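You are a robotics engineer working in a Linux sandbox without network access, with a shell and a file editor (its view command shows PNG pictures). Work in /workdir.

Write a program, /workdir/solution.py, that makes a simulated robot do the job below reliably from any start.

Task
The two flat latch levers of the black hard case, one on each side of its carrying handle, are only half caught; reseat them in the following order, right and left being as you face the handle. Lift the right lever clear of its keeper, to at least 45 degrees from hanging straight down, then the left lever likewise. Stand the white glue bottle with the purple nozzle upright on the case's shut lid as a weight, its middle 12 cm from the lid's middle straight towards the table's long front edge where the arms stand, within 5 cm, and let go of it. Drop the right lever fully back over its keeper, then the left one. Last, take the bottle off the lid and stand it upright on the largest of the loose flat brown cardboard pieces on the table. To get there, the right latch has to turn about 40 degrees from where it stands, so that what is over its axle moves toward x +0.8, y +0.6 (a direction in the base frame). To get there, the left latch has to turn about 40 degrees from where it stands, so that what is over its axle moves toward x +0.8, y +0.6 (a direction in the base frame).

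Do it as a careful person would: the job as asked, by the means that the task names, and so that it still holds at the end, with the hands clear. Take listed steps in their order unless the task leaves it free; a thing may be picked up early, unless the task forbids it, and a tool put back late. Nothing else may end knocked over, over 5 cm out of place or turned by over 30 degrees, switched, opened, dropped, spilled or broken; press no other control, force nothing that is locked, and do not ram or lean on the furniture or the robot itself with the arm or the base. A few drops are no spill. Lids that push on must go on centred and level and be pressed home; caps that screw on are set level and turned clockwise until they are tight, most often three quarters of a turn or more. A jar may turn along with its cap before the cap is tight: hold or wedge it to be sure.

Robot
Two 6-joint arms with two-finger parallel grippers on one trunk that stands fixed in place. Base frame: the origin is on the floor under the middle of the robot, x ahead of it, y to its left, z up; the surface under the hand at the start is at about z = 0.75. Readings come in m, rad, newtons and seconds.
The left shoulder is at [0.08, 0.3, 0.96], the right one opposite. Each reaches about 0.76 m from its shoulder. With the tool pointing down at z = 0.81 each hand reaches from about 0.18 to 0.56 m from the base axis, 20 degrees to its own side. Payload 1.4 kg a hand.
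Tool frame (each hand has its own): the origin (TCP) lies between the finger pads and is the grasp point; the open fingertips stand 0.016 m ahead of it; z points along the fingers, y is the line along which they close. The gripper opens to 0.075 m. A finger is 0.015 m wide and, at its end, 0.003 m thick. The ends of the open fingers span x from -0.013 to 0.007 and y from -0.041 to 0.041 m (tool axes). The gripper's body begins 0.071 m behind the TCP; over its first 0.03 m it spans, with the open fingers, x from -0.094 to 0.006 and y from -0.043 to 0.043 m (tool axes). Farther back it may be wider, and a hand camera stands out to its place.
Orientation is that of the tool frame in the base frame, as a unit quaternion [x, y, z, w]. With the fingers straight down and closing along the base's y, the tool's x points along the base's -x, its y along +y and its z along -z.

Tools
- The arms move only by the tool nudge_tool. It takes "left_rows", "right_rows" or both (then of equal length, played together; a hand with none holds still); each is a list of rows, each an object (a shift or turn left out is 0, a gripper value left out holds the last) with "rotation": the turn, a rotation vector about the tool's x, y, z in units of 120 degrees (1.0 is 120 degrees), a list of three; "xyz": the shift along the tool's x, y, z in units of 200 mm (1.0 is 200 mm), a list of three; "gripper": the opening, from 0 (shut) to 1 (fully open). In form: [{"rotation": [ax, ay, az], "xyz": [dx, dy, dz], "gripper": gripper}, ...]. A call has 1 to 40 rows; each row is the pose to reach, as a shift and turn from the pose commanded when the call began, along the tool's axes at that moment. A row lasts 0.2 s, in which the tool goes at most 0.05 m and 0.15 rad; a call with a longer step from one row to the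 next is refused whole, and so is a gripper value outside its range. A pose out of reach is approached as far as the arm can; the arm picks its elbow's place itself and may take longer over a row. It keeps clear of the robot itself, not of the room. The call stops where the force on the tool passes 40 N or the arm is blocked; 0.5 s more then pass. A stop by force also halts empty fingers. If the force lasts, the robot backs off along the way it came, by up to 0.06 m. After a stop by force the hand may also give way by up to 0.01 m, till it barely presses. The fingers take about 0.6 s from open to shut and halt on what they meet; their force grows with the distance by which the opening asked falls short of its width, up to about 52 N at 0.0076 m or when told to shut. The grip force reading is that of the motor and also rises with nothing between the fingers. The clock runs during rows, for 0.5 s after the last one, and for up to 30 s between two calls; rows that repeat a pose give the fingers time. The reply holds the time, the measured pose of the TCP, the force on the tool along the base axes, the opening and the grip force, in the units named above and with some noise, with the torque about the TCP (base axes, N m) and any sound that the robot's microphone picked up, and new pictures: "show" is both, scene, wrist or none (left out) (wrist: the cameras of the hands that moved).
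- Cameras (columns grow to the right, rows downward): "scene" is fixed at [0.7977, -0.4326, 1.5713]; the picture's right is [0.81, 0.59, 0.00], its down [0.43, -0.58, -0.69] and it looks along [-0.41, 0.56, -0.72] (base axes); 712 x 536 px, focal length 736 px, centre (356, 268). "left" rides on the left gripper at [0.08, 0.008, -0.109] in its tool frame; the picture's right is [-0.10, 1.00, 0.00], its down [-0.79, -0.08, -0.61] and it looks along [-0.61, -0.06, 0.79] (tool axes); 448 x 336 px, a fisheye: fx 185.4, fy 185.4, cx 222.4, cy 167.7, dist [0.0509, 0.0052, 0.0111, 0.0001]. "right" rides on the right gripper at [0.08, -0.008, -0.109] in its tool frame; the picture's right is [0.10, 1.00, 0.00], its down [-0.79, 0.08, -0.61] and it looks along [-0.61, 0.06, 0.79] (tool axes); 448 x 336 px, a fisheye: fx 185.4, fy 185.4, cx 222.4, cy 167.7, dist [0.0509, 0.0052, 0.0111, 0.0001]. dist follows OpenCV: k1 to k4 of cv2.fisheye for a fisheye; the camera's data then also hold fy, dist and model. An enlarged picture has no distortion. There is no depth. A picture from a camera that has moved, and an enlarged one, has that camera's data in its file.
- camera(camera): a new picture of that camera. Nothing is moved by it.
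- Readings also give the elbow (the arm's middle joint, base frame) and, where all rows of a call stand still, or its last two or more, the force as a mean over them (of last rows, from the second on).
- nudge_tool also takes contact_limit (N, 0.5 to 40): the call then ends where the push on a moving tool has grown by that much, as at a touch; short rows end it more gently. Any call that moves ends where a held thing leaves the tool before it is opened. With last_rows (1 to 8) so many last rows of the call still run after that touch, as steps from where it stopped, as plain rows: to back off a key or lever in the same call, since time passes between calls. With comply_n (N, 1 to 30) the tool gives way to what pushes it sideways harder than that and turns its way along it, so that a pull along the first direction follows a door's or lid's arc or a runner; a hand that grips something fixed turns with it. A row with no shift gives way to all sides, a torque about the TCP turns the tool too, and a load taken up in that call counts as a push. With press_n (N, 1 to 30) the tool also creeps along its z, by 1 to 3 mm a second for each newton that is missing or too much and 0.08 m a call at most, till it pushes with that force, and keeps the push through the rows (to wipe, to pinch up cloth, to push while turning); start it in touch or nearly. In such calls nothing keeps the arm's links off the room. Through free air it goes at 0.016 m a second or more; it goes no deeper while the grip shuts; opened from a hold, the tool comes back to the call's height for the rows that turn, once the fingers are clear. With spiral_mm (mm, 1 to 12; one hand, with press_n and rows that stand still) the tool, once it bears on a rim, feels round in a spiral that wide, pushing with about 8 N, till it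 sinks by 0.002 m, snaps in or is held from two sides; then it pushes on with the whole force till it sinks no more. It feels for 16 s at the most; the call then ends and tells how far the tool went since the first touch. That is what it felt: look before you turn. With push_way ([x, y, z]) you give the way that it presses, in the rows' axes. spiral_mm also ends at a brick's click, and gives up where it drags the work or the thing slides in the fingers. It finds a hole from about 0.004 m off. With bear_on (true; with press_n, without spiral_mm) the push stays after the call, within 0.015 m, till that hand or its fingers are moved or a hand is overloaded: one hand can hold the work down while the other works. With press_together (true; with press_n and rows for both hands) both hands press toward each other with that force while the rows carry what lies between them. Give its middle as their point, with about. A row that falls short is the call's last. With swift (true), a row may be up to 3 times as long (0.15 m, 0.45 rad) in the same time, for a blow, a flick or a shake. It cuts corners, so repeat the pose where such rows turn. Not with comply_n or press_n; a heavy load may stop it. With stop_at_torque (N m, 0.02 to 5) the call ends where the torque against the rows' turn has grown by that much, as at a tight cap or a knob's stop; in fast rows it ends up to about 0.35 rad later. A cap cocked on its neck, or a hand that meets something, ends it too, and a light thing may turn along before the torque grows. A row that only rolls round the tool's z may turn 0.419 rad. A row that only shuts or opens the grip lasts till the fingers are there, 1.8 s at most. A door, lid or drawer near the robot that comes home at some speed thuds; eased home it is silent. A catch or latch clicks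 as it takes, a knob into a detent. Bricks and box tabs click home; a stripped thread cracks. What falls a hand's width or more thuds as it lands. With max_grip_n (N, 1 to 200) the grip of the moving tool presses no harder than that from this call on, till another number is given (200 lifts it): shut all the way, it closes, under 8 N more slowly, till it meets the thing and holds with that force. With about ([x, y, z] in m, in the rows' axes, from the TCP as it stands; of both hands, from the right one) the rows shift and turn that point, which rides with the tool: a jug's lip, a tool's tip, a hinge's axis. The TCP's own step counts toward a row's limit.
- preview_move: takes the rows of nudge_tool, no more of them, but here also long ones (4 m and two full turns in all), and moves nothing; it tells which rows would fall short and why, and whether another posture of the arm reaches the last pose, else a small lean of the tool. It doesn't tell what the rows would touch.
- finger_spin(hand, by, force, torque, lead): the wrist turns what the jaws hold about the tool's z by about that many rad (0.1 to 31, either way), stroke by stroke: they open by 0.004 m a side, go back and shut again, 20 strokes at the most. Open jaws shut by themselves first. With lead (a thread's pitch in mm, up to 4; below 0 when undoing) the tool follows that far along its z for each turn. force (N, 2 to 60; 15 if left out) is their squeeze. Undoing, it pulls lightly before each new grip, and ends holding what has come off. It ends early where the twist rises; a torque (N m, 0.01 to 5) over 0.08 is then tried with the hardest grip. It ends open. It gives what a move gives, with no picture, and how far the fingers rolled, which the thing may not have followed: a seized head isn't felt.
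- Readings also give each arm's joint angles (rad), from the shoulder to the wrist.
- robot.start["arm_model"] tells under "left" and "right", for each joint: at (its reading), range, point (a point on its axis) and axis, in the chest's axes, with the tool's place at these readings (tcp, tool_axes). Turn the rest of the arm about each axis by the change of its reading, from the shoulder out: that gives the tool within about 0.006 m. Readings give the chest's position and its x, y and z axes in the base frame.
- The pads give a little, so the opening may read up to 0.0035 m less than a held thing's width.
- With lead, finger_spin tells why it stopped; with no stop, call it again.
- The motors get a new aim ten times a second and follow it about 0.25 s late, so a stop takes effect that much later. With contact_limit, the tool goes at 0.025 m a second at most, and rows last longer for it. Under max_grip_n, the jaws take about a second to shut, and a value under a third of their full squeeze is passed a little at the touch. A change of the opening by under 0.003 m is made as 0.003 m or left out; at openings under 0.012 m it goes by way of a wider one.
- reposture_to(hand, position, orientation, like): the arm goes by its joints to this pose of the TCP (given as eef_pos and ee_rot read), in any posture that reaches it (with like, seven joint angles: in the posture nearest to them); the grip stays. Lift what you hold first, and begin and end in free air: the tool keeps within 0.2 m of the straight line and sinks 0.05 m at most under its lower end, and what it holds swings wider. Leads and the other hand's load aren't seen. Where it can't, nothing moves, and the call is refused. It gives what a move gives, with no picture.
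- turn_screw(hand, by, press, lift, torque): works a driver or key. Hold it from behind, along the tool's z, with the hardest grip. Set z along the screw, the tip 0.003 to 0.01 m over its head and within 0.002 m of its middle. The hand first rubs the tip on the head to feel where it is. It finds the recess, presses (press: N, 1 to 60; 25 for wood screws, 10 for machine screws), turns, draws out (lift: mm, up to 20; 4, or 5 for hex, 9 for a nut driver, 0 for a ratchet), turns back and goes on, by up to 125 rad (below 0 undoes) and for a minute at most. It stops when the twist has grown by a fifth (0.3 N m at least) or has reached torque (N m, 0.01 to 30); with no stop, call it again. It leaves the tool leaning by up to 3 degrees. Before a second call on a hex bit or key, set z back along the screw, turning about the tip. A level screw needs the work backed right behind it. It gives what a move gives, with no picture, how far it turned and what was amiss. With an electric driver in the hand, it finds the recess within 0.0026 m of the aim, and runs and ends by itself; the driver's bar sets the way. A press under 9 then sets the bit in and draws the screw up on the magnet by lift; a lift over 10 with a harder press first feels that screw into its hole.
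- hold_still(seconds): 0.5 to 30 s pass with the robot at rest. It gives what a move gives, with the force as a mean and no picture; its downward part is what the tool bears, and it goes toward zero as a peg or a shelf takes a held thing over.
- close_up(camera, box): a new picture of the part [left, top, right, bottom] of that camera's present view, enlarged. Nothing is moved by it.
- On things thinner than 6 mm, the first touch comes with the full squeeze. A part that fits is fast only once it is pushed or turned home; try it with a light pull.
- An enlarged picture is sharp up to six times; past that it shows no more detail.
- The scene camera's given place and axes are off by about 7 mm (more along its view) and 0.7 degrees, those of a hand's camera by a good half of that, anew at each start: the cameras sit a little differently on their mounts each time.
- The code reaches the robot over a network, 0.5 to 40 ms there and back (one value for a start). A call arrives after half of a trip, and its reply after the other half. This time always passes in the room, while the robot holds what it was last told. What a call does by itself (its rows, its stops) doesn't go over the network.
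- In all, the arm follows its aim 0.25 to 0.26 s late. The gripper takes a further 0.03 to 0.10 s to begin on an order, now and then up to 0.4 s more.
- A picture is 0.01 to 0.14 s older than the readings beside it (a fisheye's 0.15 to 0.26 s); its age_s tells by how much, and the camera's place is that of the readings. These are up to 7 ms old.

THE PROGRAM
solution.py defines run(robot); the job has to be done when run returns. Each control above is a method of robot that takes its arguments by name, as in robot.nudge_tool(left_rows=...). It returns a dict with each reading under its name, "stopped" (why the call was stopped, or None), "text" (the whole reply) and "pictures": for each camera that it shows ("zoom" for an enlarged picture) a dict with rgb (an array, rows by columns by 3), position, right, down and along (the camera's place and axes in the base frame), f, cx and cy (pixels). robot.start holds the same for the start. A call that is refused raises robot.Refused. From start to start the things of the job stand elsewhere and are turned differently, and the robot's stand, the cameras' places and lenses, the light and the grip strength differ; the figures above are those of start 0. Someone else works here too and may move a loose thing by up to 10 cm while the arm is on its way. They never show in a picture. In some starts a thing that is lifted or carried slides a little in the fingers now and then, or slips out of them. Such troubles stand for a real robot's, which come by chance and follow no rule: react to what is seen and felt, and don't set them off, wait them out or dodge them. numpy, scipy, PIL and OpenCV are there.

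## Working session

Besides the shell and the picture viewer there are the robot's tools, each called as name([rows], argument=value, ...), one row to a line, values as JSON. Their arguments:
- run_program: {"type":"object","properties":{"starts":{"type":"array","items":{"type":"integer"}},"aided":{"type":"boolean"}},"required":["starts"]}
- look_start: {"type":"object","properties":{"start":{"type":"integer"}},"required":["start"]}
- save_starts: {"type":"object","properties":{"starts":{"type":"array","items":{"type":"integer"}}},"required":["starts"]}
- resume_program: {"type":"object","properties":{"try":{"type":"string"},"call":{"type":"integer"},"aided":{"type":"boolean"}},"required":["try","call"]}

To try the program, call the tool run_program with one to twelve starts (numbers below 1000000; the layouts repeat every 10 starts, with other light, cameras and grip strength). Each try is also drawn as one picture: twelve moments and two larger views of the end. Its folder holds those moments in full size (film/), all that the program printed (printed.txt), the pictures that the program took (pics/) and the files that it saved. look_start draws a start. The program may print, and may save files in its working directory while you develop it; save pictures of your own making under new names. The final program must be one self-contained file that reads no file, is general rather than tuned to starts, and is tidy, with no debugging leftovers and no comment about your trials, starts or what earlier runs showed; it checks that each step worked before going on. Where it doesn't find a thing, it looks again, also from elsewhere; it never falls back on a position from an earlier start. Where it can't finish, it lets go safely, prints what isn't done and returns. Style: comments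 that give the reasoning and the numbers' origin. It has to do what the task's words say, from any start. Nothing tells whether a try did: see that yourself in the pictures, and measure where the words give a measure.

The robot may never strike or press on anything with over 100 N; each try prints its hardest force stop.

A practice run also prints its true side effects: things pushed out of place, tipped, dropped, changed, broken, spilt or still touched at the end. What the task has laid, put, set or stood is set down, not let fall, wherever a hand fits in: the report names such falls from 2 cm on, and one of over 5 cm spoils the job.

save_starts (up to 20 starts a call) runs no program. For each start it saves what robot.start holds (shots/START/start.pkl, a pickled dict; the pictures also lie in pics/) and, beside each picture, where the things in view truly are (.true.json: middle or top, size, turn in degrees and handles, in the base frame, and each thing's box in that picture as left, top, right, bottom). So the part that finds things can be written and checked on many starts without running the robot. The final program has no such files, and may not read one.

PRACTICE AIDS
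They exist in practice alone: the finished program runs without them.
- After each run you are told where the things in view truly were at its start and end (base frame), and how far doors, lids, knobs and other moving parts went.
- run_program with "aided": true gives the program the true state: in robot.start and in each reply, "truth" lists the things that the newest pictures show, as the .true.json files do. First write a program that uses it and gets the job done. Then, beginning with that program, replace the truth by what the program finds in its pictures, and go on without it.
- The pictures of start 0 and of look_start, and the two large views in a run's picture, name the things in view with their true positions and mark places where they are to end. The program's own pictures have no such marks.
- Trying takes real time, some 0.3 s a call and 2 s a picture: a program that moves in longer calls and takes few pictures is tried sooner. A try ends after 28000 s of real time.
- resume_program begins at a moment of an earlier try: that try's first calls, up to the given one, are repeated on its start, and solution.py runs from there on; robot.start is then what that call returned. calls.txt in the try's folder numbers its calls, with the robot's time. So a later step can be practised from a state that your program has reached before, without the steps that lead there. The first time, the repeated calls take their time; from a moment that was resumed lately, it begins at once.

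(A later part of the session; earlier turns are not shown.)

```bash
cd /workdir; wc -l src/*.py; cat dev/mk.sh; cat src/e_job.py
```

```text
  113 src/a_geometry.py
  187 src/b_pictures.py
  373 src/c_things.py
  301 src/d_arm.py
  751 src/e_job.py
 1725 total
#!/bin/sh
cd /workdir; cat src/[a-e]_*.py "$@" > solution.py; python3 -m pyflakes solution.py 2>/dev/null; python3 -c "exec(open('/workdir/solution.py').read())"
# ---------------------------------------------------------------- the job

# The task has a lever's top move toward x +0.8, y +0.6 as it opens, which is into the case.
INTO_CASE = bearing([0.8, 0.6])
RAISED = 45  # the least angle that the task asks of a lifted lever
# Points of the tool: where the pads pinch a lever, and the middle of the shut fingertips.
PAD = np.array([-0.002, 0, 0.012])
NOSE = np.array([-0.002, 0, 0.016])
# Where the pads stand to look at a lever, from the foot of its axle: safe when the case's place
# is still 3 cm off, and near enough to keep the camera's stalk short of the bottle.
FIRST_LOOK = np.array([-0.085, 0, 0.125])
LOOK = np.array([-0.07, 0, 0.12])
# The bottle is taken 78 mm up, a little over its centre of mass and 21 mm under its shoulders,
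# and 4 mm past the TCP, where the pads are broader. The hand stands off from there to look.
GRIP_HEIGHT, GRIP_DEPTH, STAND_OFF = 0.078, 0.004, 0.095
# This dip keeps the camera 30 mm off the table and the gripper's body 25 mm off the nozzle.
GRIP_PITCH = 25
EMPTY = 0.004  # fingers shut further than this do not even hold the nozzle's tip
CRUISE = TABLE + 0.25  # an empty hand and its camera pass over all that stands on the table
ROOM = 0.03  # kept between an arm and anything it passes
# Further heights, and ways nearer the shoulder, that are tried in turn to keep that room.
DETOURS = [(0, 0), (0.02, 0), (0.05, 0), (0.09, 0), (0.09, 0.08), (0.14, 0.08), (0.2, 0.1)]
HOVER = 0.035  # the bottle arrives this high over its place
# From these places (x, y, heading) a hand's camera sees behind the case and under the arms' stand.
LOOKOUTS = [("left", 0.36, 0.3, 0), ("right", 0.36, -0.15, 20), ("left", 0.36, 0.08, -15)]


def grip_on_bottle(heading, pitch):
    """The hand's pose in the bottle's frame."""
    return Pose(yawed(heading) @ [GRIP_DEPTH, 0, GRIP_HEIGHT], tool_axes(heading, pitch))


def grip_on_cap(bottle, dip, roll, lean):
    """The hand's pose on a lying bottle's cap, its fingers at the angle `dip` to the bottle.

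    The pads, whose middle is 3 mm off the TCP, sit 2 mm over the cap's middle to miss the
    shoulders, and the fingertips stay 8 mm off the table.
    """
    axis = bottle.R[:, 2]
    R = turn(axis * np.radians(lean)) @ tool_axes(bearing(-axis), dip) @ yawed(roll)
    return Pose(bottle.at([0, 0, 0.144]) - R @ [-0.003, 0, 0.004], R)


class Job:
    def __init__(self, robot):
        self.robot = robot
        self.arms = {side: Arm(robot, side) for side in ("right", "left")}
        self.case = self.bottle = self.sheet = self.scene = None
        self.lifted = set()  # the levers that a hand has been felt to raise
        self.dropped = False  # whether the bottle fell since the levers were last seen
        self.out_of_scene = set()  # things that only a hand's camera could find

    # -- the scene camera

    def scene_view(self, box=None):
        if box is None:
            view = View(self.robot.camera(camera="scene")["pictures"]["scene"])
        else:
            view = View(self.robot.close_up(camera="scene", box=box)["pictures"]["zoom"])
        covered = np.zeros((view.h, view.w), np.uint8)
        for arm in self.arms.values():
            for centre, radius in zip(*arm.balls(arm.angles(), arm.width())):
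                if view.pose.local(centre)[2] > 0.1:
                    x, y = np.clip(view.project(centre), -1e4, 1e4)
                    size = (radius + 0.008) * view.pixels_per_metre(centre)
                    cv2.circle(covered, (int(x), int(y)), int(size), 1, -1)
        view.hidden = covered > 0
        return view

    def survey(self):
        """Look at everything again, since loose things may have been moved.

        What the robot itself hides stays where it was last seen; what is in view but not
        found counts as lost.
        """
        view = self.scene = self.scene_view()
        if self.case is None:
            self.case = find_case(view, INTO_CASE)
        held = [arm.pose() @ arm.load for arm in self.arms.values() if arm.load]
        if self.case and not held:
            bottle = self.find_bottle(view, self.scene_view)
            self.note("bottle", bottle, view, CAP, 0.015)
        bottle = held[0] if held else self.bottle
        if bottle:
            view.hidden |= grown(view.cover(bottle.at(np.vstack(BOTTLE_PARTS))), 4)
        case = find_case(view, INTO_CASE)
        # The hands are corrected to the case as first seen, so small differences are left alone.
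        if case and (self.case is None or norm(case.p - self.case.p) > 0.025):
            self.case = case
        self.note("sheet", find_sheet(view, self.sheet), view, 0 * UP, 0.05)

    def note(self, name, found, view, mark, radius):
        """Take what was found for a thing, unless nothing was and its `mark` cannot be seen."""
        known = getattr(self, name)
        if known and not found:
            ring = radius * np.array([yawed(a)[:, 0] for a in range(0, 360, 45)] + [0 * UP])
            hidden = sample(view.hidden.astype(np.float32), view.project(known.at(mark) + ring), 1)
            if hidden.mean() > 0.3 or name in self.out_of_scene:
                return
        setattr(self, name, found)

    def surface_under(self, point):
        x, y, _ = self.case.local(point)
        if 0.007 < x < 0.336 and abs(y) < 0.177:
            return LID_TOP
        return SHEET_TOP if self.sheet and self.on_sheet(point, 0) else TABLE

    def set_on_surface(self, point):
        return np.r_[point[:2], self.surface_under(point)]

    def find_bottle(self, view, enlarge):
        """The bottle, standing or lying on the table or the lid, or None."""
        spots, known = purple_spots(view), self.bottle
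        if known:
            near = 0.005 * view.pixels_per_metre(known.p)
            if upright(known) and any(norm(px - view.project(known.at(CAP))) < near for px in spots):
                return known
        best = (0, None)
        for standing, px in product((True, False), spots):
            guesses = [guess for level in (TABLE, LID_TOP)
                       for guess in resting_poses(view, px, level) if upright(guess) == standing
                       and abs(self.surface_under(guess.at([0, 0, 0.06])) - level) < 0.01]
            if guesses and best[0] < 0.78:
                box = view.box(guesses[0].at(CAP), 0.19)
                fit = BottleView(view.part(box, 460 / (box[2] - box[0]))).best_of(guesses)
                best = max(best, fit, key=lambda fit: fit[0])
        if best[0] > 0.6:
            # The plain picture leaves its turn some 10 degrees open; a close-up tells it to 3.
            bottle = best[1]
            close = BottleView(enlarge(view.box(bottle.at([0, 0, 0.088]), 0.11)).halved())
            guesses = standing_under(bottle.at(CAP)) if upright(bottle) else [bottle]
            quality, bottle = close.best_of(guesses)
            if quality > 0.65:
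                return self.on_its_foot(bottle, view) if upright(bottle) else bottle
        return None

    def on_its_foot(self, bottle, view):
        """The camera judges distance poorly, so the bottle is put on its surface along the ray."""
        foot = self.surface_under(bottle.p)
        cap = view.on_level(view.project(bottle.at(CAP)), foot + CAP[2])
        return Pose(cap - CAP, yawed(bearing(bottle.R[:, 0])))

    def need(self, name):
        """The case, bottle or sheet. If it is not known, it is sought again with the arms out of
        the scene camera's view, and then from elsewhere with the hands' cameras."""
        if getattr(self, name) is None and not any(arm.load for arm in self.arms.values()):
            for arm in self.arms.values():
                self.park(arm)
            self.survey()
            for side, x, y, heading in LOOKOUTS:
                if getattr(self, name) is None:
                    self.look_out(self.arms[side], Pose([x, y, 1.06], tool_axes(heading, 68)), name)
        if getattr(self, name) is None:
            raise Setback(f"the {name} is not to be seen")
        return getattr(self, name)

    def look_out(self, arm, lookout, name):
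        self.travel(arm, lookout)
        view = arm.look()
        finders = {"case": lambda: find_case(view, INTO_CASE), "sheet": lambda: find_sheet(view),
                   "bottle": lambda: self.find_bottle(view, arm.look)}
        setattr(self, name, finders[name]())
        self.out_of_scene.add(name)
        self.park(arm)

    # -- keeping clear

    def room_to_bottle(self, arm, q, bottle):
        centres, radii = arm.balls(q)
        apart = np.linalg.norm(centres[:, None] - bottle.at(BOTTLE_BALLS[:, :3]), axis=2)
        return (apart - radii[:, None] - BOTTLE_BALLS[:, 3]).min()

    def room_to_case(self, centres, radii):
        if self.case is None:
            return 1.0
        return min(room_to_box(self.case.local(centres), radii, box) for box in CASE_BOXES)

    def room(self, arm, q, mind_bottle=True):
        """The least distance of the arm from the table, the case, the beam and the bottle."""
        centres, radii = arm.balls(q)
        rooms = [(centres[:, 2] - radii).min() - TABLE, self.room_to_case(centres, radii),
                 arm.room_to_beam(q)]
        if mind_bottle and arm.load:
            load = arm.corrected(arm.joints.forward(q)[0]) @ arm.load
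            centres, radii = load.at(BOTTLE_BALLS[:, :3]), BOTTLE_BALLS[:, 3]
            rooms += [(centres[:, 2] - radii).min() - TABLE, self.room_to_case(centres, radii)]
        elif mind_bottle and self.bottle:
            rooms.append(self.room_to_bottle(arm, q, self.bottle))
        return min(rooms)

    def travel(self, arm, goal, stay_high=False):
        """Up, over and down to a pose, no higher than it takes to keep clear.

        The way is blended from joint angles, so it cannot run into a joint's stop. An empty hand
        crosses at cruising height; the bottle is kept as low as there is room for.
        """
        first, (last, miss) = arm.angles(), arm.solve(goal)
        if miss > 0.005:
            raise Setback(f"a place is out of the {arm.side} arm's reach")
        if stay_high and goal.p[2] < CRUISE:
            last = arm.raised(last, CRUISE, 0)
            goal = arm.corrected(arm.joints.forward(last)[0])
        lowest = max(arm.pose().p[2], goal.p[2], 0 if arm.load else CRUISE)
        t = np.linspace(0, 1, 31)[1:, None]
        ways = []
        # `climb` is the share of the way that rising takes, and sinking likewise.
        for (rise, inward), climb in product(DETOURS, (0.8, 0.6, 0.45, 0.3) if arm.load else [0.3]):
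            up, down = (arm.raised(q, lowest + rise, inward) for q in (first, last))
            wait = max(0.0, 0.35 - climb / 2)
            path = (first + (up - first) * ease(t / climb)
                    + (down - up) * ease((t - wait) / (1 - 2 * wait))
                    + (last - down) * ease((t - 1 + climb) / climb))
            rooms = [self.room(arm, q) for q in path]
            short = min(ROOM, rooms[0] - 0.003, rooms[-1] - 0.003) - min(rooms)
            ways.append((short, path))
            if short <= 0:
                break
        short, path = min(ways, key=lambda way: way[0])
        if short > 0.015:
            raise Setback(f"the {arm.side} arm has no clear way")
        # Even steps with a soft start and stop, of about 30 mm or 0.09 rad; less with a load.
        path = np.vstack([first, path])
        places = np.array([arm.joints.forward(q)[0].p for q in path])
        steps = np.maximum(np.linalg.norm(np.diff(places, axis=0), axis=1) / 0.03,
                           np.abs(np.diff(path, axis=0)).max(1) / 0.09)
        run = np.r_[0, np.cumsum(steps + 1e-6)]
        marks = run[-1] * ease(np.linspace(0, 1, int(run[-1] * (1.6 if arm.load else 1.1)) + 3)[1:])
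        arm.follow(np.column_stack([np.interp(marks, run, column) for column in path.T]))
        if norm(arm.pose().p - goal.p) > 0.035:
            raise Setback(f"the {arm.side} arm did not arrive")

    def park(self, arm):
        if norm(arm.reading().p - arm.rest.p) > 0.03:
            self.travel(arm, arm.corrected(arm.rest))
        if not arm.aim_known:
            arm.anchor(arm.rest)

    def other(self, arm):
        return self.arms["left" if arm.side == "right" else "right"]

    # -- the levers

    def lever_hand(self, arm, y):
        """For a place on the case's front, the function that puts a point of the tool there.

        The hand faces the front squarely and dips as far as its reach allows, up to 30 degrees,
        which lifts the wrist and the camera off the table.
        """
        case = self.need("case")
        for spare, pitch in product((0.1, -0.1), range(30, 5, -3)):
            R = case.R @ tool_axes(0, pitch)

            def hand(place, point=PAD, R=R):
                return Pose(case.at(np.asarray(place) + [0, y, 0]) - R @ point, R)

            if arm.reaches(hand([0.005, 0, 0.095]), spare=spare) is not None:
                return hand
        raise Setback(f"the case is out of the {arm.side} arm's reach")

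    def lever_postures(self, arm):
        hand = self.lever_hand(arm, LEVER_Y[arm.side])
        places = (LOOK + [0, 0, 0.06], LOOK, (-0.04, 0, 0.095), (-0.02, 0, 0.095), (0, 0, 0.15))
        return [arm.solve(hand(place))[0] for place in places]

    def bottle_in_way(self, arm):
        return self.bottle and min(self.room_to_bottle(arm, q, self.bottle)
                                   for q in self.lever_postures(arm)) < 0.02

    def sight_case(self, arm, y, reach=0.018, twist=0.06):
        """Correct the hand by its view of the case's front; gives that view, aligned to the case."""
        front = CaseFront(arm.look(WIDE))
        fits = []
        for seed in range(4):
            fits.append(front.fit(self.case, y, reach * (1 + seed / 3), twist, seed))
            if fits[-1][1] > 0.6:
                break
        seen, quality = max(fits, key=lambda fit: fit[1])
        if quality < 0.48:
            raise Setback(f"the {arm.side} hand does not make out the case's front")
        arm.correct(self.case, seen)
        return front.lever_angle(seen, y)

    def meet_case(self):
        """Make sure by a hand's camera which side has the handle, and learn the scene camera's error."""
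        self.need("case")
        options = []
        for side, y in (("left", 0.1163), ("left", 0.05), ("right", -0.1163), ("left", 0.16)):
            arm = self.arms[side]
            hand = self.lever_hand(arm, y)
            room = self.room(arm, arm.solve(hand(FIRST_LOOK))[0])
            options.append((min(room, 0.05), -len(options), arm, y, hand))
        _, _, arm, y, hand = max(options)
        self.park(self.other(arm))
< truncated lines 303-448 >
...                     if roll or dip < 70]
        best = (np.inf, None)
        for price, short, grasp in sorted(options, key=lambda option: option[0]):
            if price < best[0]:
                cost = self.posture_cost(arm, (grasp.ahead(-STAND_OFF), grasp.ahead(-short)))
                if price + cost < best[0]:
                    best = (price + cost, grasp)
        return best[1]

    def plan_put(self, arm, load, spots, taker=None):
        """The hand's pose that stands its load on the first of these spots that it can, or None.

        If a `taker` is given, that arm must be able to grasp the bottle there.
        """
        for spot in spots:
            outward = unit(spot - arm.joints.points[0])
            hands = [Pose(spot, yawed(yaw)) @ load.inverse() for yaw in range(0, 360, 10)]
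            options = [(self.posture_cost(arm, (hand.moved(HOVER * UP), hand, hand.ahead(-STAND_OFF))), hand)
                       for hand in hands if hand.R[:, 2] @ outward > 0]
            for cost, hand in sorted(options, key=lambda option: option[0]):
                if cost < np.inf and (taker is None or self.plan_grasp(taker, hand @ load)):
                    return hand
        return None

    def approach_bottle(self, arm):
        """Bring the open hand round the bottle, looking at it twice on the way."""
        self.park(self.other(arm))
        for _ in range(4):
            bottle = self.need("bottle")
            grasp = self.plan_grasp(arm, bottle)
            if grasp is None:
                raise Setback(f"the {arm.side} hand has no grasp on the bottle")
            self.travel(arm, grasp.ahead(-STAND_OFF), stay_high=True)
            if self.bottle_stays(bottle):
                arm.line(grasp.ahead(-STAND_OFF))
                seen = self.sight_bottle(arm, bottle, 0.018)
                # The hand is off by less than 15 mm; more may mean that the bottle was moved.
                if norm(seen.p - bottle.p) < 0.015 or self.bottle_stays(bottle):
                    break
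        else:
            raise Setback("the bottle does not stay in its place")
        arm.correct(bottle, seen)
        self.bottle = bottle
        for _ in range(3):
            if arm.reaches(grasp, arm.angles(), spare=0) is None:
                break
            arm.line(grasp.ahead(-0.055), step=0.012)
            seen = self.sight_bottle(arm, bottle, 0.006)
            arm.correct(bottle, seen)
            # The open fingers leave 17 mm on each side of the body.
            if norm(seen.local(grasp.p) - bottle.local(grasp.p)) < 0.012:
                return arm.settle(grasp, tries=2, step=0.012)
        raise Setback(f"the {arm.side} hand does not come square to the bottle")

    def bottle_stays(self, bottle):
        self.survey()
        return self.bottle and norm(self.bottle.at(CAP) - bottle.at(CAP)) < 0.012

    def sight_bottle(self, arm, bottle, reach):
        quality, seen = BottleView(arm.look(), ranging=True).near(bottle, reach)
        if quality < 0.6:
            raise Setback("the hand does not see the bottle where it was")
        # The bottle's turn about its own axis hardly shows, so it is not used.
        return Pose(seen.p, onto(bottle.R[:, 2], seen.R[:, 2]) @ bottle.R)

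    def take_bottle(self, arm):
        self.approach_bottle(arm)
        # Askew on the body, the pads stop at up to 52 mm. The cap is 29 mm wide, and it takes a
        # hard grip to hold the bottle level by it.
        force, least, most = (30, 0.036, 0.056) if upright(self.bottle) else (50, 0.022, 0.034)
        if not least < arm.jaws(0, force) < most:
            raise Setback("the fingers did not close on the bottle")
        if upright(self.bottle) and arm.width() < 2 * BODY[1] + 0.003:  # the pads squared it up
            self.bottle = Pose(self.bottle.p, yawed(bearing(arm.pose().R[:, 2])))
        arm.load = arm.pose().inverse() @ self.bottle
        arm.line(arm.pose().moved(0.03 * UP), step=0.008)
        self.check_load(arm)

    def check_load(self, arm):
        if arm.width() < EMPTY:
            raise Setback("the bottle slipped out of the fingers")

    def sight_load(self, arm):
        """Measure how the bottle sits in the hand, and give its pose.

        It may have slid, even to its neck or nozzle, or swung between the pads.
        """
        hand = arm.pose()
        held = hand @ arm.load
        if arm.width() < 0.035:
            caught = NECK if arm.width() > 0.02 else NOZZLE
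            held = held.ahead(min(0, held.local(hand.p)[2] - caught))
        close = self.scene_view(self.scene.box(held.at([0, 0, 0.088]), 0.12))
        close.hidden[:] = False
        close = BottleView(close.halved())
        # With the fingers before it, a right fit scores 0.55 to 1. A swing has to fit clearly better.
        fits = [(0.5, held)]
        for swing in (0, 0.1, -0.1, 0.25, -0.25, 0.42, -0.42):
            guess = displacement(np.r_[0, 0, 0, swing * hand.R[:, 1]], hand.p) @ held
            quality, seen = close.fit(guess, 0.01, 0.06, 0.03)
            fits.append((quality - 0.25 * abs(swing), seen))
        _, held = max(fits, key=lambda fit: fit[0])
        arm.load = hand.inverse() @ held
        return held

    def put_bottle(self, arm, target, taker=None):
        """Stand the held bottle on one of the spots that target() gives, asked anew on arrival."""
        for _ in range(4):
            spots = target()
            hand = self.plan_put(arm, arm.load, spots, taker)
            if hand is None:
                raise Setback(f"the {arm.side} hand cannot stand the bottle there")
            foot = hand.at(arm.load.p)
            self.travel(arm, hand.moved(HOVER * UP))
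            self.check_load(arm)
            self.survey()
            held = self.sight_load(arm)
            if upright(held, 10) and norm(target()[0] - spots[0]) < 0.015:
                break
        # The hand's own lean changes with the arm's posture, so the bottle is levelled by sight.
        hand = Pose(foot, onto(held.R[:, 2], UP) @ held.R) @ arm.load.inverse()
        arm.line(hand.moved(0.022 * UP), step=0.008)
        if not self.lower(arm, hand):
            raise Setback("the bottle does not come down on its place")
        self.let_go(arm)

    def lower(self, arm, hand):
        """Lower the bottle to about this pose of the hand, till the hand is felt to be held up."""
        arm.line(hand.moved(-0.002 * UP), step=0.005)
        for depth in (0.006, 0.014, 0.022, 0.03, 0.04):
            before = arm.pose().p[2]
            arm.line(hand.moved(-depth * UP), step=0.004, push=0 * UP)
            if before - arm.pose().p[2] < 0.003:
                self.check_load(arm)
                return not arm.fell_short() and arm.pose().p[2] < hand.p[2] + 0.035
        return False

    def let_go(self, arm):
        arm.line(arm.pose(), push=0 * UP)
        stood = arm.pose() @ arm.load
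        self.bottle = Pose(self.set_on_surface(stood.p), yawed(bearing(stood.R[:, 0])))
        arm.load = None
        arm.jaws(OPEN)
        arm.line(arm.pose().ahead(-STAND_OFF), step=0.012)

    def free_spots(self):
        """Bare places of the table where the bottle is out of the levers' way, nearest first."""
        view = self.scene
        rgb = view.colours()
        bare = (warmth(rgb) > 0.45) | (rgb[..., 0] > 245)
        bare |= grown(view.cover(self.bottle.at(np.vstack(BOTTLE_PARTS))), 4)
        postures = [(arm, q) for arm in self.arms.values() for q in self.lever_postures(arm)]
        disc = np.array([r * yawed(a)[:, 0] for a in range(0, 360, 20) for r in (0.015, 0.03, 0.045)])
        spots = [np.array([x, y, TABLE]) for x in np.arange(0.33, 0.6, 0.025)
                 for y in np.arange(-0.3, 0.4, 0.025)]
        for spot in sorted(spots, key=lambda spot: norm(spot - self.bottle.p)):
            if (sample(bare.astype(np.float32), view.project(spot + disc)).mean() > 0.95
                    and not (self.sheet and self.on_sheet(spot, -0.045))
                    and self.room_to_case(spot[None], 0) > 0.12
                    and all(self.room_to_bottle(arm, q, Pose(spot, yawed(yaw))) > 0.045
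                            for arm, q in postures for yaw in (0, 90))):
                yield spot

    def put_aside(self, taker):
        """Stand the bottle, also a fallen one, where it is in no way and `taker` can grasp it."""
        bottle = self.need("bottle")
        spots = list(self.free_spots())
        for arm in (taker, self.other(taker)):
            grasp = self.plan_grasp(arm, bottle)
            if grasp and self.plan_put(arm, grasp.inverse() @ bottle, spots, taker):
                self.take_bottle(arm)
                self.put_bottle(arm, lambda: spots, taker)
                return self.step_back(arm)
        raise Setback("neither hand can move the bottle from where it is")

    def step_back(self, arm):
        """Take the arm out of the view and find the bottle afresh."""
        self.park(arm)
        stood, self.bottle = self.bottle, None
        seen = self.need("bottle")
        # Seen face on, its turn hardly shows, so the hand's word is taken for that.
        if upright(seen) and norm(seen.p - stood.p) < 0.03:
            self.bottle = Pose(seen.p, stood.R)
        return self.bottle

    def stand_bottle(self, target, stands_well):
        """Stand the bottle on target(); if no one hand reaches both, by way of a free place."""
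        for _ in range(5):
            self.survey()
            bottle, able = self.need("bottle"), self.able_arms(target())
            if not able:
                raise Setback("neither hand reaches the bottle's place")
            arm = next((arm for arm in able if upright(bottle) and self.plan_grasp(arm, bottle)), None)
            if arm is None:
                self.put_aside(able[0])
                continue
            self.take_bottle(arm)
            self.put_bottle(arm, target)
            if stands_well(self.step_back(arm)):
                return
        raise Setback("the bottle does not stand where it should")

    def lid_spots(self):
        """The place asked for, then two a little nearer to the left shoulder."""
        # The arms stand at the table's front edge and face it, so that way is the base's -x.
        spot = np.r_[self.need("case").at(LID_MIDDLE)[:2] - [0.12, 0], LID_TOP]
        nearer = unit((self.arms["left"].joints.points[0] - spot) * [1, 1, 0])
        return [spot + nearer * distance for distance in (0, 0.01, 0.02)]

    def weighs_on_lid(self, bottle):
        """The task allows 5 cm, of which 15 mm are kept for the camera's error."""
        return upright(bottle) and norm(bottle.p - self.lid_spots()[0]) < 0.035

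    def on_sheet(self, point, margin):
        return (np.abs(self.sheet.local(point)[:2]) < SHEET - margin).all()

    def stand_on_lid(self):
        if self.dropped:  # it may have struck a raised lever
            for side in ("right", "left"):
                if side in self.lifted:
                    self.lift_lever(side)
            self.dropped = False
        self.stand_bottle(self.lid_spots, self.weighs_on_lid)

    def able_arms(self, spots):
        """The arms that can stand the bottle on one of these spots, held the usual way."""
        usual = grip_on_bottle(0, GRIP_PITCH).inverse()
        return [arm for arm in (self.arms["left"], self.arms["right"])
                if self.plan_put(arm, usual, spots)]

    def sheet_spots(self):
        """The sheet's middle, then places beside it that still leave the whole foot on the sheet."""
        sheet = self.need("sheet")
        places = product((0, 0.015, -0.015, 0.03, -0.03), (0, 0.012, -0.012))
        return [sheet.at([x, y, 0]) for x, y in sorted(places, key=norm)]

    def stand_on_sheet(self):
        def stands_well(bottle):
            self.need("sheet")
            return upright(bottle) and bottle.p[2] <= SHEET_TOP and self.on_sheet(bottle.p, 0.03)

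        self.stand_bottle(self.sheet_spots, stands_well)

    # -- the whole

    def get_ready(self):
        """Calibrate the hands' cameras, take the arms out of the scene camera's view and look."""
        for arm in self.arms.values():
            arm.find_mount()
            arm.anchor(arm.rest)
        self.survey()

    def withdraw(self):
        """After a setback: stand a held bottle back, draw both hands away and look afresh."""
        for arm in self.arms.values():
            if arm.load and arm.jaws(0, 30) > EMPTY:
                self.sight_load(arm)
                origin = self.set_on_surface(self.bottle.p)
                self.put_bottle(arm, lambda: [origin])
            elif norm(arm.reading().p - arm.rest.p) > 0.03:
                if arm.load:
                    arm.load, self.bottle, self.dropped = None, None, True
                # Shut fingers may be beside a lever or the bottle, so they leave before they open.
                arm.line(arm.pose().ahead(-0.05) if arm.width() < EMPTY else arm.pose())
                arm.jaws(min(arm.width() + 0.02, OPEN))
                arm.line(arm.pose().ahead(-0.04))
                arm.jaws(OPEN)
                self.survey()
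            self.park(arm)
        self.out_of_scene.clear()
        self.survey()

    def give_up(self):
        """End with empty hands; if the bottle cannot go back, it is set down where it is."""
        for _ in range(2):
            try:
                return self.withdraw()
            except (Setback, self.robot.Refused):
                for arm in self.arms.values():
                    if arm.load:
                        foot = (arm.pose() @ arm.load).p
                        with suppress(Setback, self.robot.Refused):
                            self.lower(arm, arm.pose().moved(self.set_on_surface(foot) - foot))
                            self.let_go(arm)

    def do(self):
        steps = [
            ("get the arms ready", self.get_ready),
            ("find the case's front", self.meet_case),
            ("lift the right lever", lambda: self.lift_lever("right")),
            ("lift the left lever", lambda: self.lift_lever("left")),
            ("stand the bottle on the lid", self.stand_on_lid),
            ("drop the right lever", lambda: self.shut_lever("right")),
            ("drop the left lever", lambda: self.shut_lever("left")),
            ("stand the bottle on the cardboard", self.stand_on_sheet)]
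        for number, (name, step) in enumerate(steps):
            for attempt in range(7):
                try:
                    if attempt:
                        self.withdraw()
                    step()
                    break
                except (Setback, self.robot.Refused) as why:
                    print(f"Setback in '{name}': {why}")
            else:
                self.give_up()
                print("Not done: " + "; ".join(name for name, _ in steps[number:]))
                return
        print("The job is done.")


def run(robot):
    Job(robot).do()
```

```bash
cd /workdir; sed -n 292,455p src/e_job.py
```

```text
        _, _, arm, y, hand = max(options)
        self.park(self.other(arm))
        self.travel(arm, hand(FIRST_LOOK))
        self.sight_case(arm, y, 0.022)
        self.other(arm).shift = arm.shift.copy()

    def face_lever(self, arm):
        """Bring the open hand before its lever; gives the placing function and the lever's angle."""
        y = LEVER_Y[arm.side]
        self.park(self.other(arm))
        self.survey()
        for _ in range(3):
            self.need("bottle")
            if self.bottle_in_way(arm):
                self.put_aside(self.arms["left"])
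                self.park(self.other(arm))
            hand = self.lever_hand(arm, y)
            case = self.case
            self.travel(arm, hand(LOOK), stay_high=True)
            self.survey()
            if self.case is case and self.bottle and not self.bottle_in_way(arm):
                arm.line(hand(LOOK))
                angle = self.sight_case(arm, y)
                return self.lever_hand(arm, y), angle
        raise Setback(f"the way to the {arm.side} lever is not clear")

    def lift_lever(self, side):
        arm, y = self.arms[side], LEVER_Y[side]
        hand, angle = self.face_lever(arm)
        if side in self.lifted and angle >= RAISED + 3:
            return

        def grip(angle):
            # 8 mm from the lever's tip, in the middle of its thickness
            return on_lever(angle, 0.039, 0.0054)

        for attempt in range(3):
            # A front view tells small angles poorly. There the keeper holds the lever, and if
            # the pads find nothing, it must hang deeper.
            angle = angle if 30 < angle < RAISED + 5 else HALF_CAUGHT - 5 * attempt
            # 50 mm leaves 11 mm on each side of the lever and passes outside the ribs beside it.
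            arm.settle(hand(grip(angle) - [0.018, 0, 0]), width=0.05)
            self.sight_case(arm, y, 0.005, 0.02)
            arm.settle(hand(grip(angle)), tries=2, step=0.006)
            # A light pinch lets the lever turn between the pads.
            felt = None
            if abs(arm.jaws(0, 6) - LEVER_WIDTH) < 0.004:
                felt = self.raise_pinched(arm, angle, grip)
            arm.line(arm.pose())
            arm.jaws(0.045)
            arm.line(hand(LOOK))
            arm.jaws(OPEN)
            angle = self.sight_case(arm, y, 0.008, 0.03)
            if felt and felt >= RAISED + 8:
                self.lifted.add(side)
            if side in self.lifted and angle >= RAISED + 3:
                return
        raise Setback(f"the {side} lever did not come up")

    def raise_pinched(self, arm, angle, grip):
        """Take the pinched lever along its arc, short of its stop at 70 degrees.

        Gives the angle felt, which is some 5 degrees too high, as the pads slide a little.
        """
        begin, C = arm.pose(), self.case.R
        axle = begin.p - C @ (grip(angle) - AXLE_HEIGHT * UP)
        for force in (2, 3, 4, 5, 6):
            angles = np.linspace(angle, min(angle + 22, 64), 5)[1:]
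            poses = [Pose(axle + C @ (grip(a) - AXLE_HEIGHT * UP), begin.R) for a in angles]
            arm.follow(arm.path(poses), [force * C @ unit(grip(a + 1) - grip(a - 1)) for a in angles])
            if abs(arm.width() - LEVER_WIDTH) > 0.004:
                return None
            x, _, z = C.T @ (arm.pose().p - axle)
            angle = bearing([-z, -x]) - bearing([0.039, 0.0054])
            if angle > 59:
                break
        return angle

    def shut_lever(self, side):
        arm, y = self.arms[side], LEVER_Y[side]
        self.survey()
        if not self.weighs_on_lid(self.need("bottle")):
            self.stand_on_lid()
        hand, _ = self.face_lever(arm)
        C = self.case.R

        def nose(place):
            return hand(place, NOSE)

        arm.clicked = False
        arm.jaws(0, 20)
        # Over the raised lever, then down along the arc of its face, 36 mm from the axle.
        arm.line(nose([-0.06, 0, 0.15]))
        arm.settle(nose([-0.034, 0, 0.142]), tries=2)
        arm.follow(arm.path([nose(on_lever(a, 0.036, 0.009)) for a in np.linspace(75, 10, 12)]))
        home = nose(on_lever(0, 0.036, 0.010))
        arm.line(home, push=C @ [2, 0, -1])
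        # While the lid stands a hair open, the lever stops on its keeper at 7 degrees, and a
        # harder push on its face only slides the case. A press on its top end lowers the lid
        # and tips the lever home.
        for x in (-0.002, -0.005, 0.001, -0.008):
            if arm.clicked:
                break
            arm.follow(arm.path([nose([-0.028, 0, z]) for z in (0.1, 0.115, 0.13, 0.145, 0.152)]))
            arm.settle(nose([x, 0, 0.152]), tries=2, step=0.01)
            for force in (4, 6, 9):
                if not arm.clicked:
                    arm.line(nose([x, 0, 0.141]), push=-force * UP)
            arm.line(nose([x, 0, 0.156]))
            arm.follow(arm.path([nose([-0.028, 0, z]) for z in (0.152, 0.135, 0.115, 0.096)]))
            arm.line(home, step=0.008, push=C @ [3, 0, -1])
        arm.line(hand(LOOK))
        arm.jaws(OPEN)
        if self.sight_case(arm, y, 0.008, 0.03) > 24 or not arm.clicked:
            raise Setback(f"the {side} lever did not click home")
        self.lifted.discard(side)

    # -- the bottle

    def posture_cost(self, arm, poses):
        """How awkward it is to take these poses in turn; infinite if that cannot be done."""
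        q, cost = None, 0
        for pose in poses:
            q = arm.reaches(pose, q)
            room = -1 if q is None else self.room(arm, q, mind_bottle=False)
            if room < 0.012:
                return np.inf
            cost = max(cost, 0.5 * abs(q[5] - np.pi / 2) + 40 * max(0, ROOM - room)
                       + 2 * max(0, 0.35 - arm.joints.slack(q)))
        return cost

    def plan_grasp(self, arm, bottle):
        """The hand's best pose to take the bottle, or None.

        A standing bottle is taken across its narrow side; up to 30 degrees askew the oval still
        fits between the pads. A lying one is taken by its cap, at a dip that leaves the hand
        level or pointing down once the bottle is upright, best with the camera underneath.
        """
        if upright(bottle):
            options = [((askew / 25) ** 2 + 0.05 * less, 0,
                        bottle @ grip_on_bottle(end + askew, GRIP_PITCH - less))
                       for askew, end, less in product(range(-30, 31, 10), (0, 180), (0, 6))]
        else:
            # The fingertips have to come near the table, so the check of room stops short of it.
            options = [(abs(dip - 68) / 40 + abs(lean) / 25 + (roll == 0), 0.017,
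                        grip_on_cap(bottle, dip, roll, lean))
                       for dip, roll, lean in product((45, 60, 75, 88), (0, 180), (0, 12, -12))
                       if roll or dip < 70]
        best = (np.inf, None)
        for price, short, grasp in sorted(options, key=lambda option: option[0]):
            if price < best[0]:
                cost = self.posture_cost(arm, (grasp.ahead(-STAND_OFF), grasp.ahead(-short)))
                if price + cost < best[0]:
                    best = (price + cost, grasp)
        return best[1]

    def plan_put(self, arm, load, spots, taker=None):
        """The hand's pose that stands its load on the first of these spots that it can, or None.

        If a `taker` is given, that arm must be able to grasp the bottle there.
        """
        for spot in spots:
            outward = unit(spot - arm.joints.points[0])
            hands = [Pose(spot, yawed(yaw)) @ load.inverse() for yaw in range(0, 360, 10)]
```

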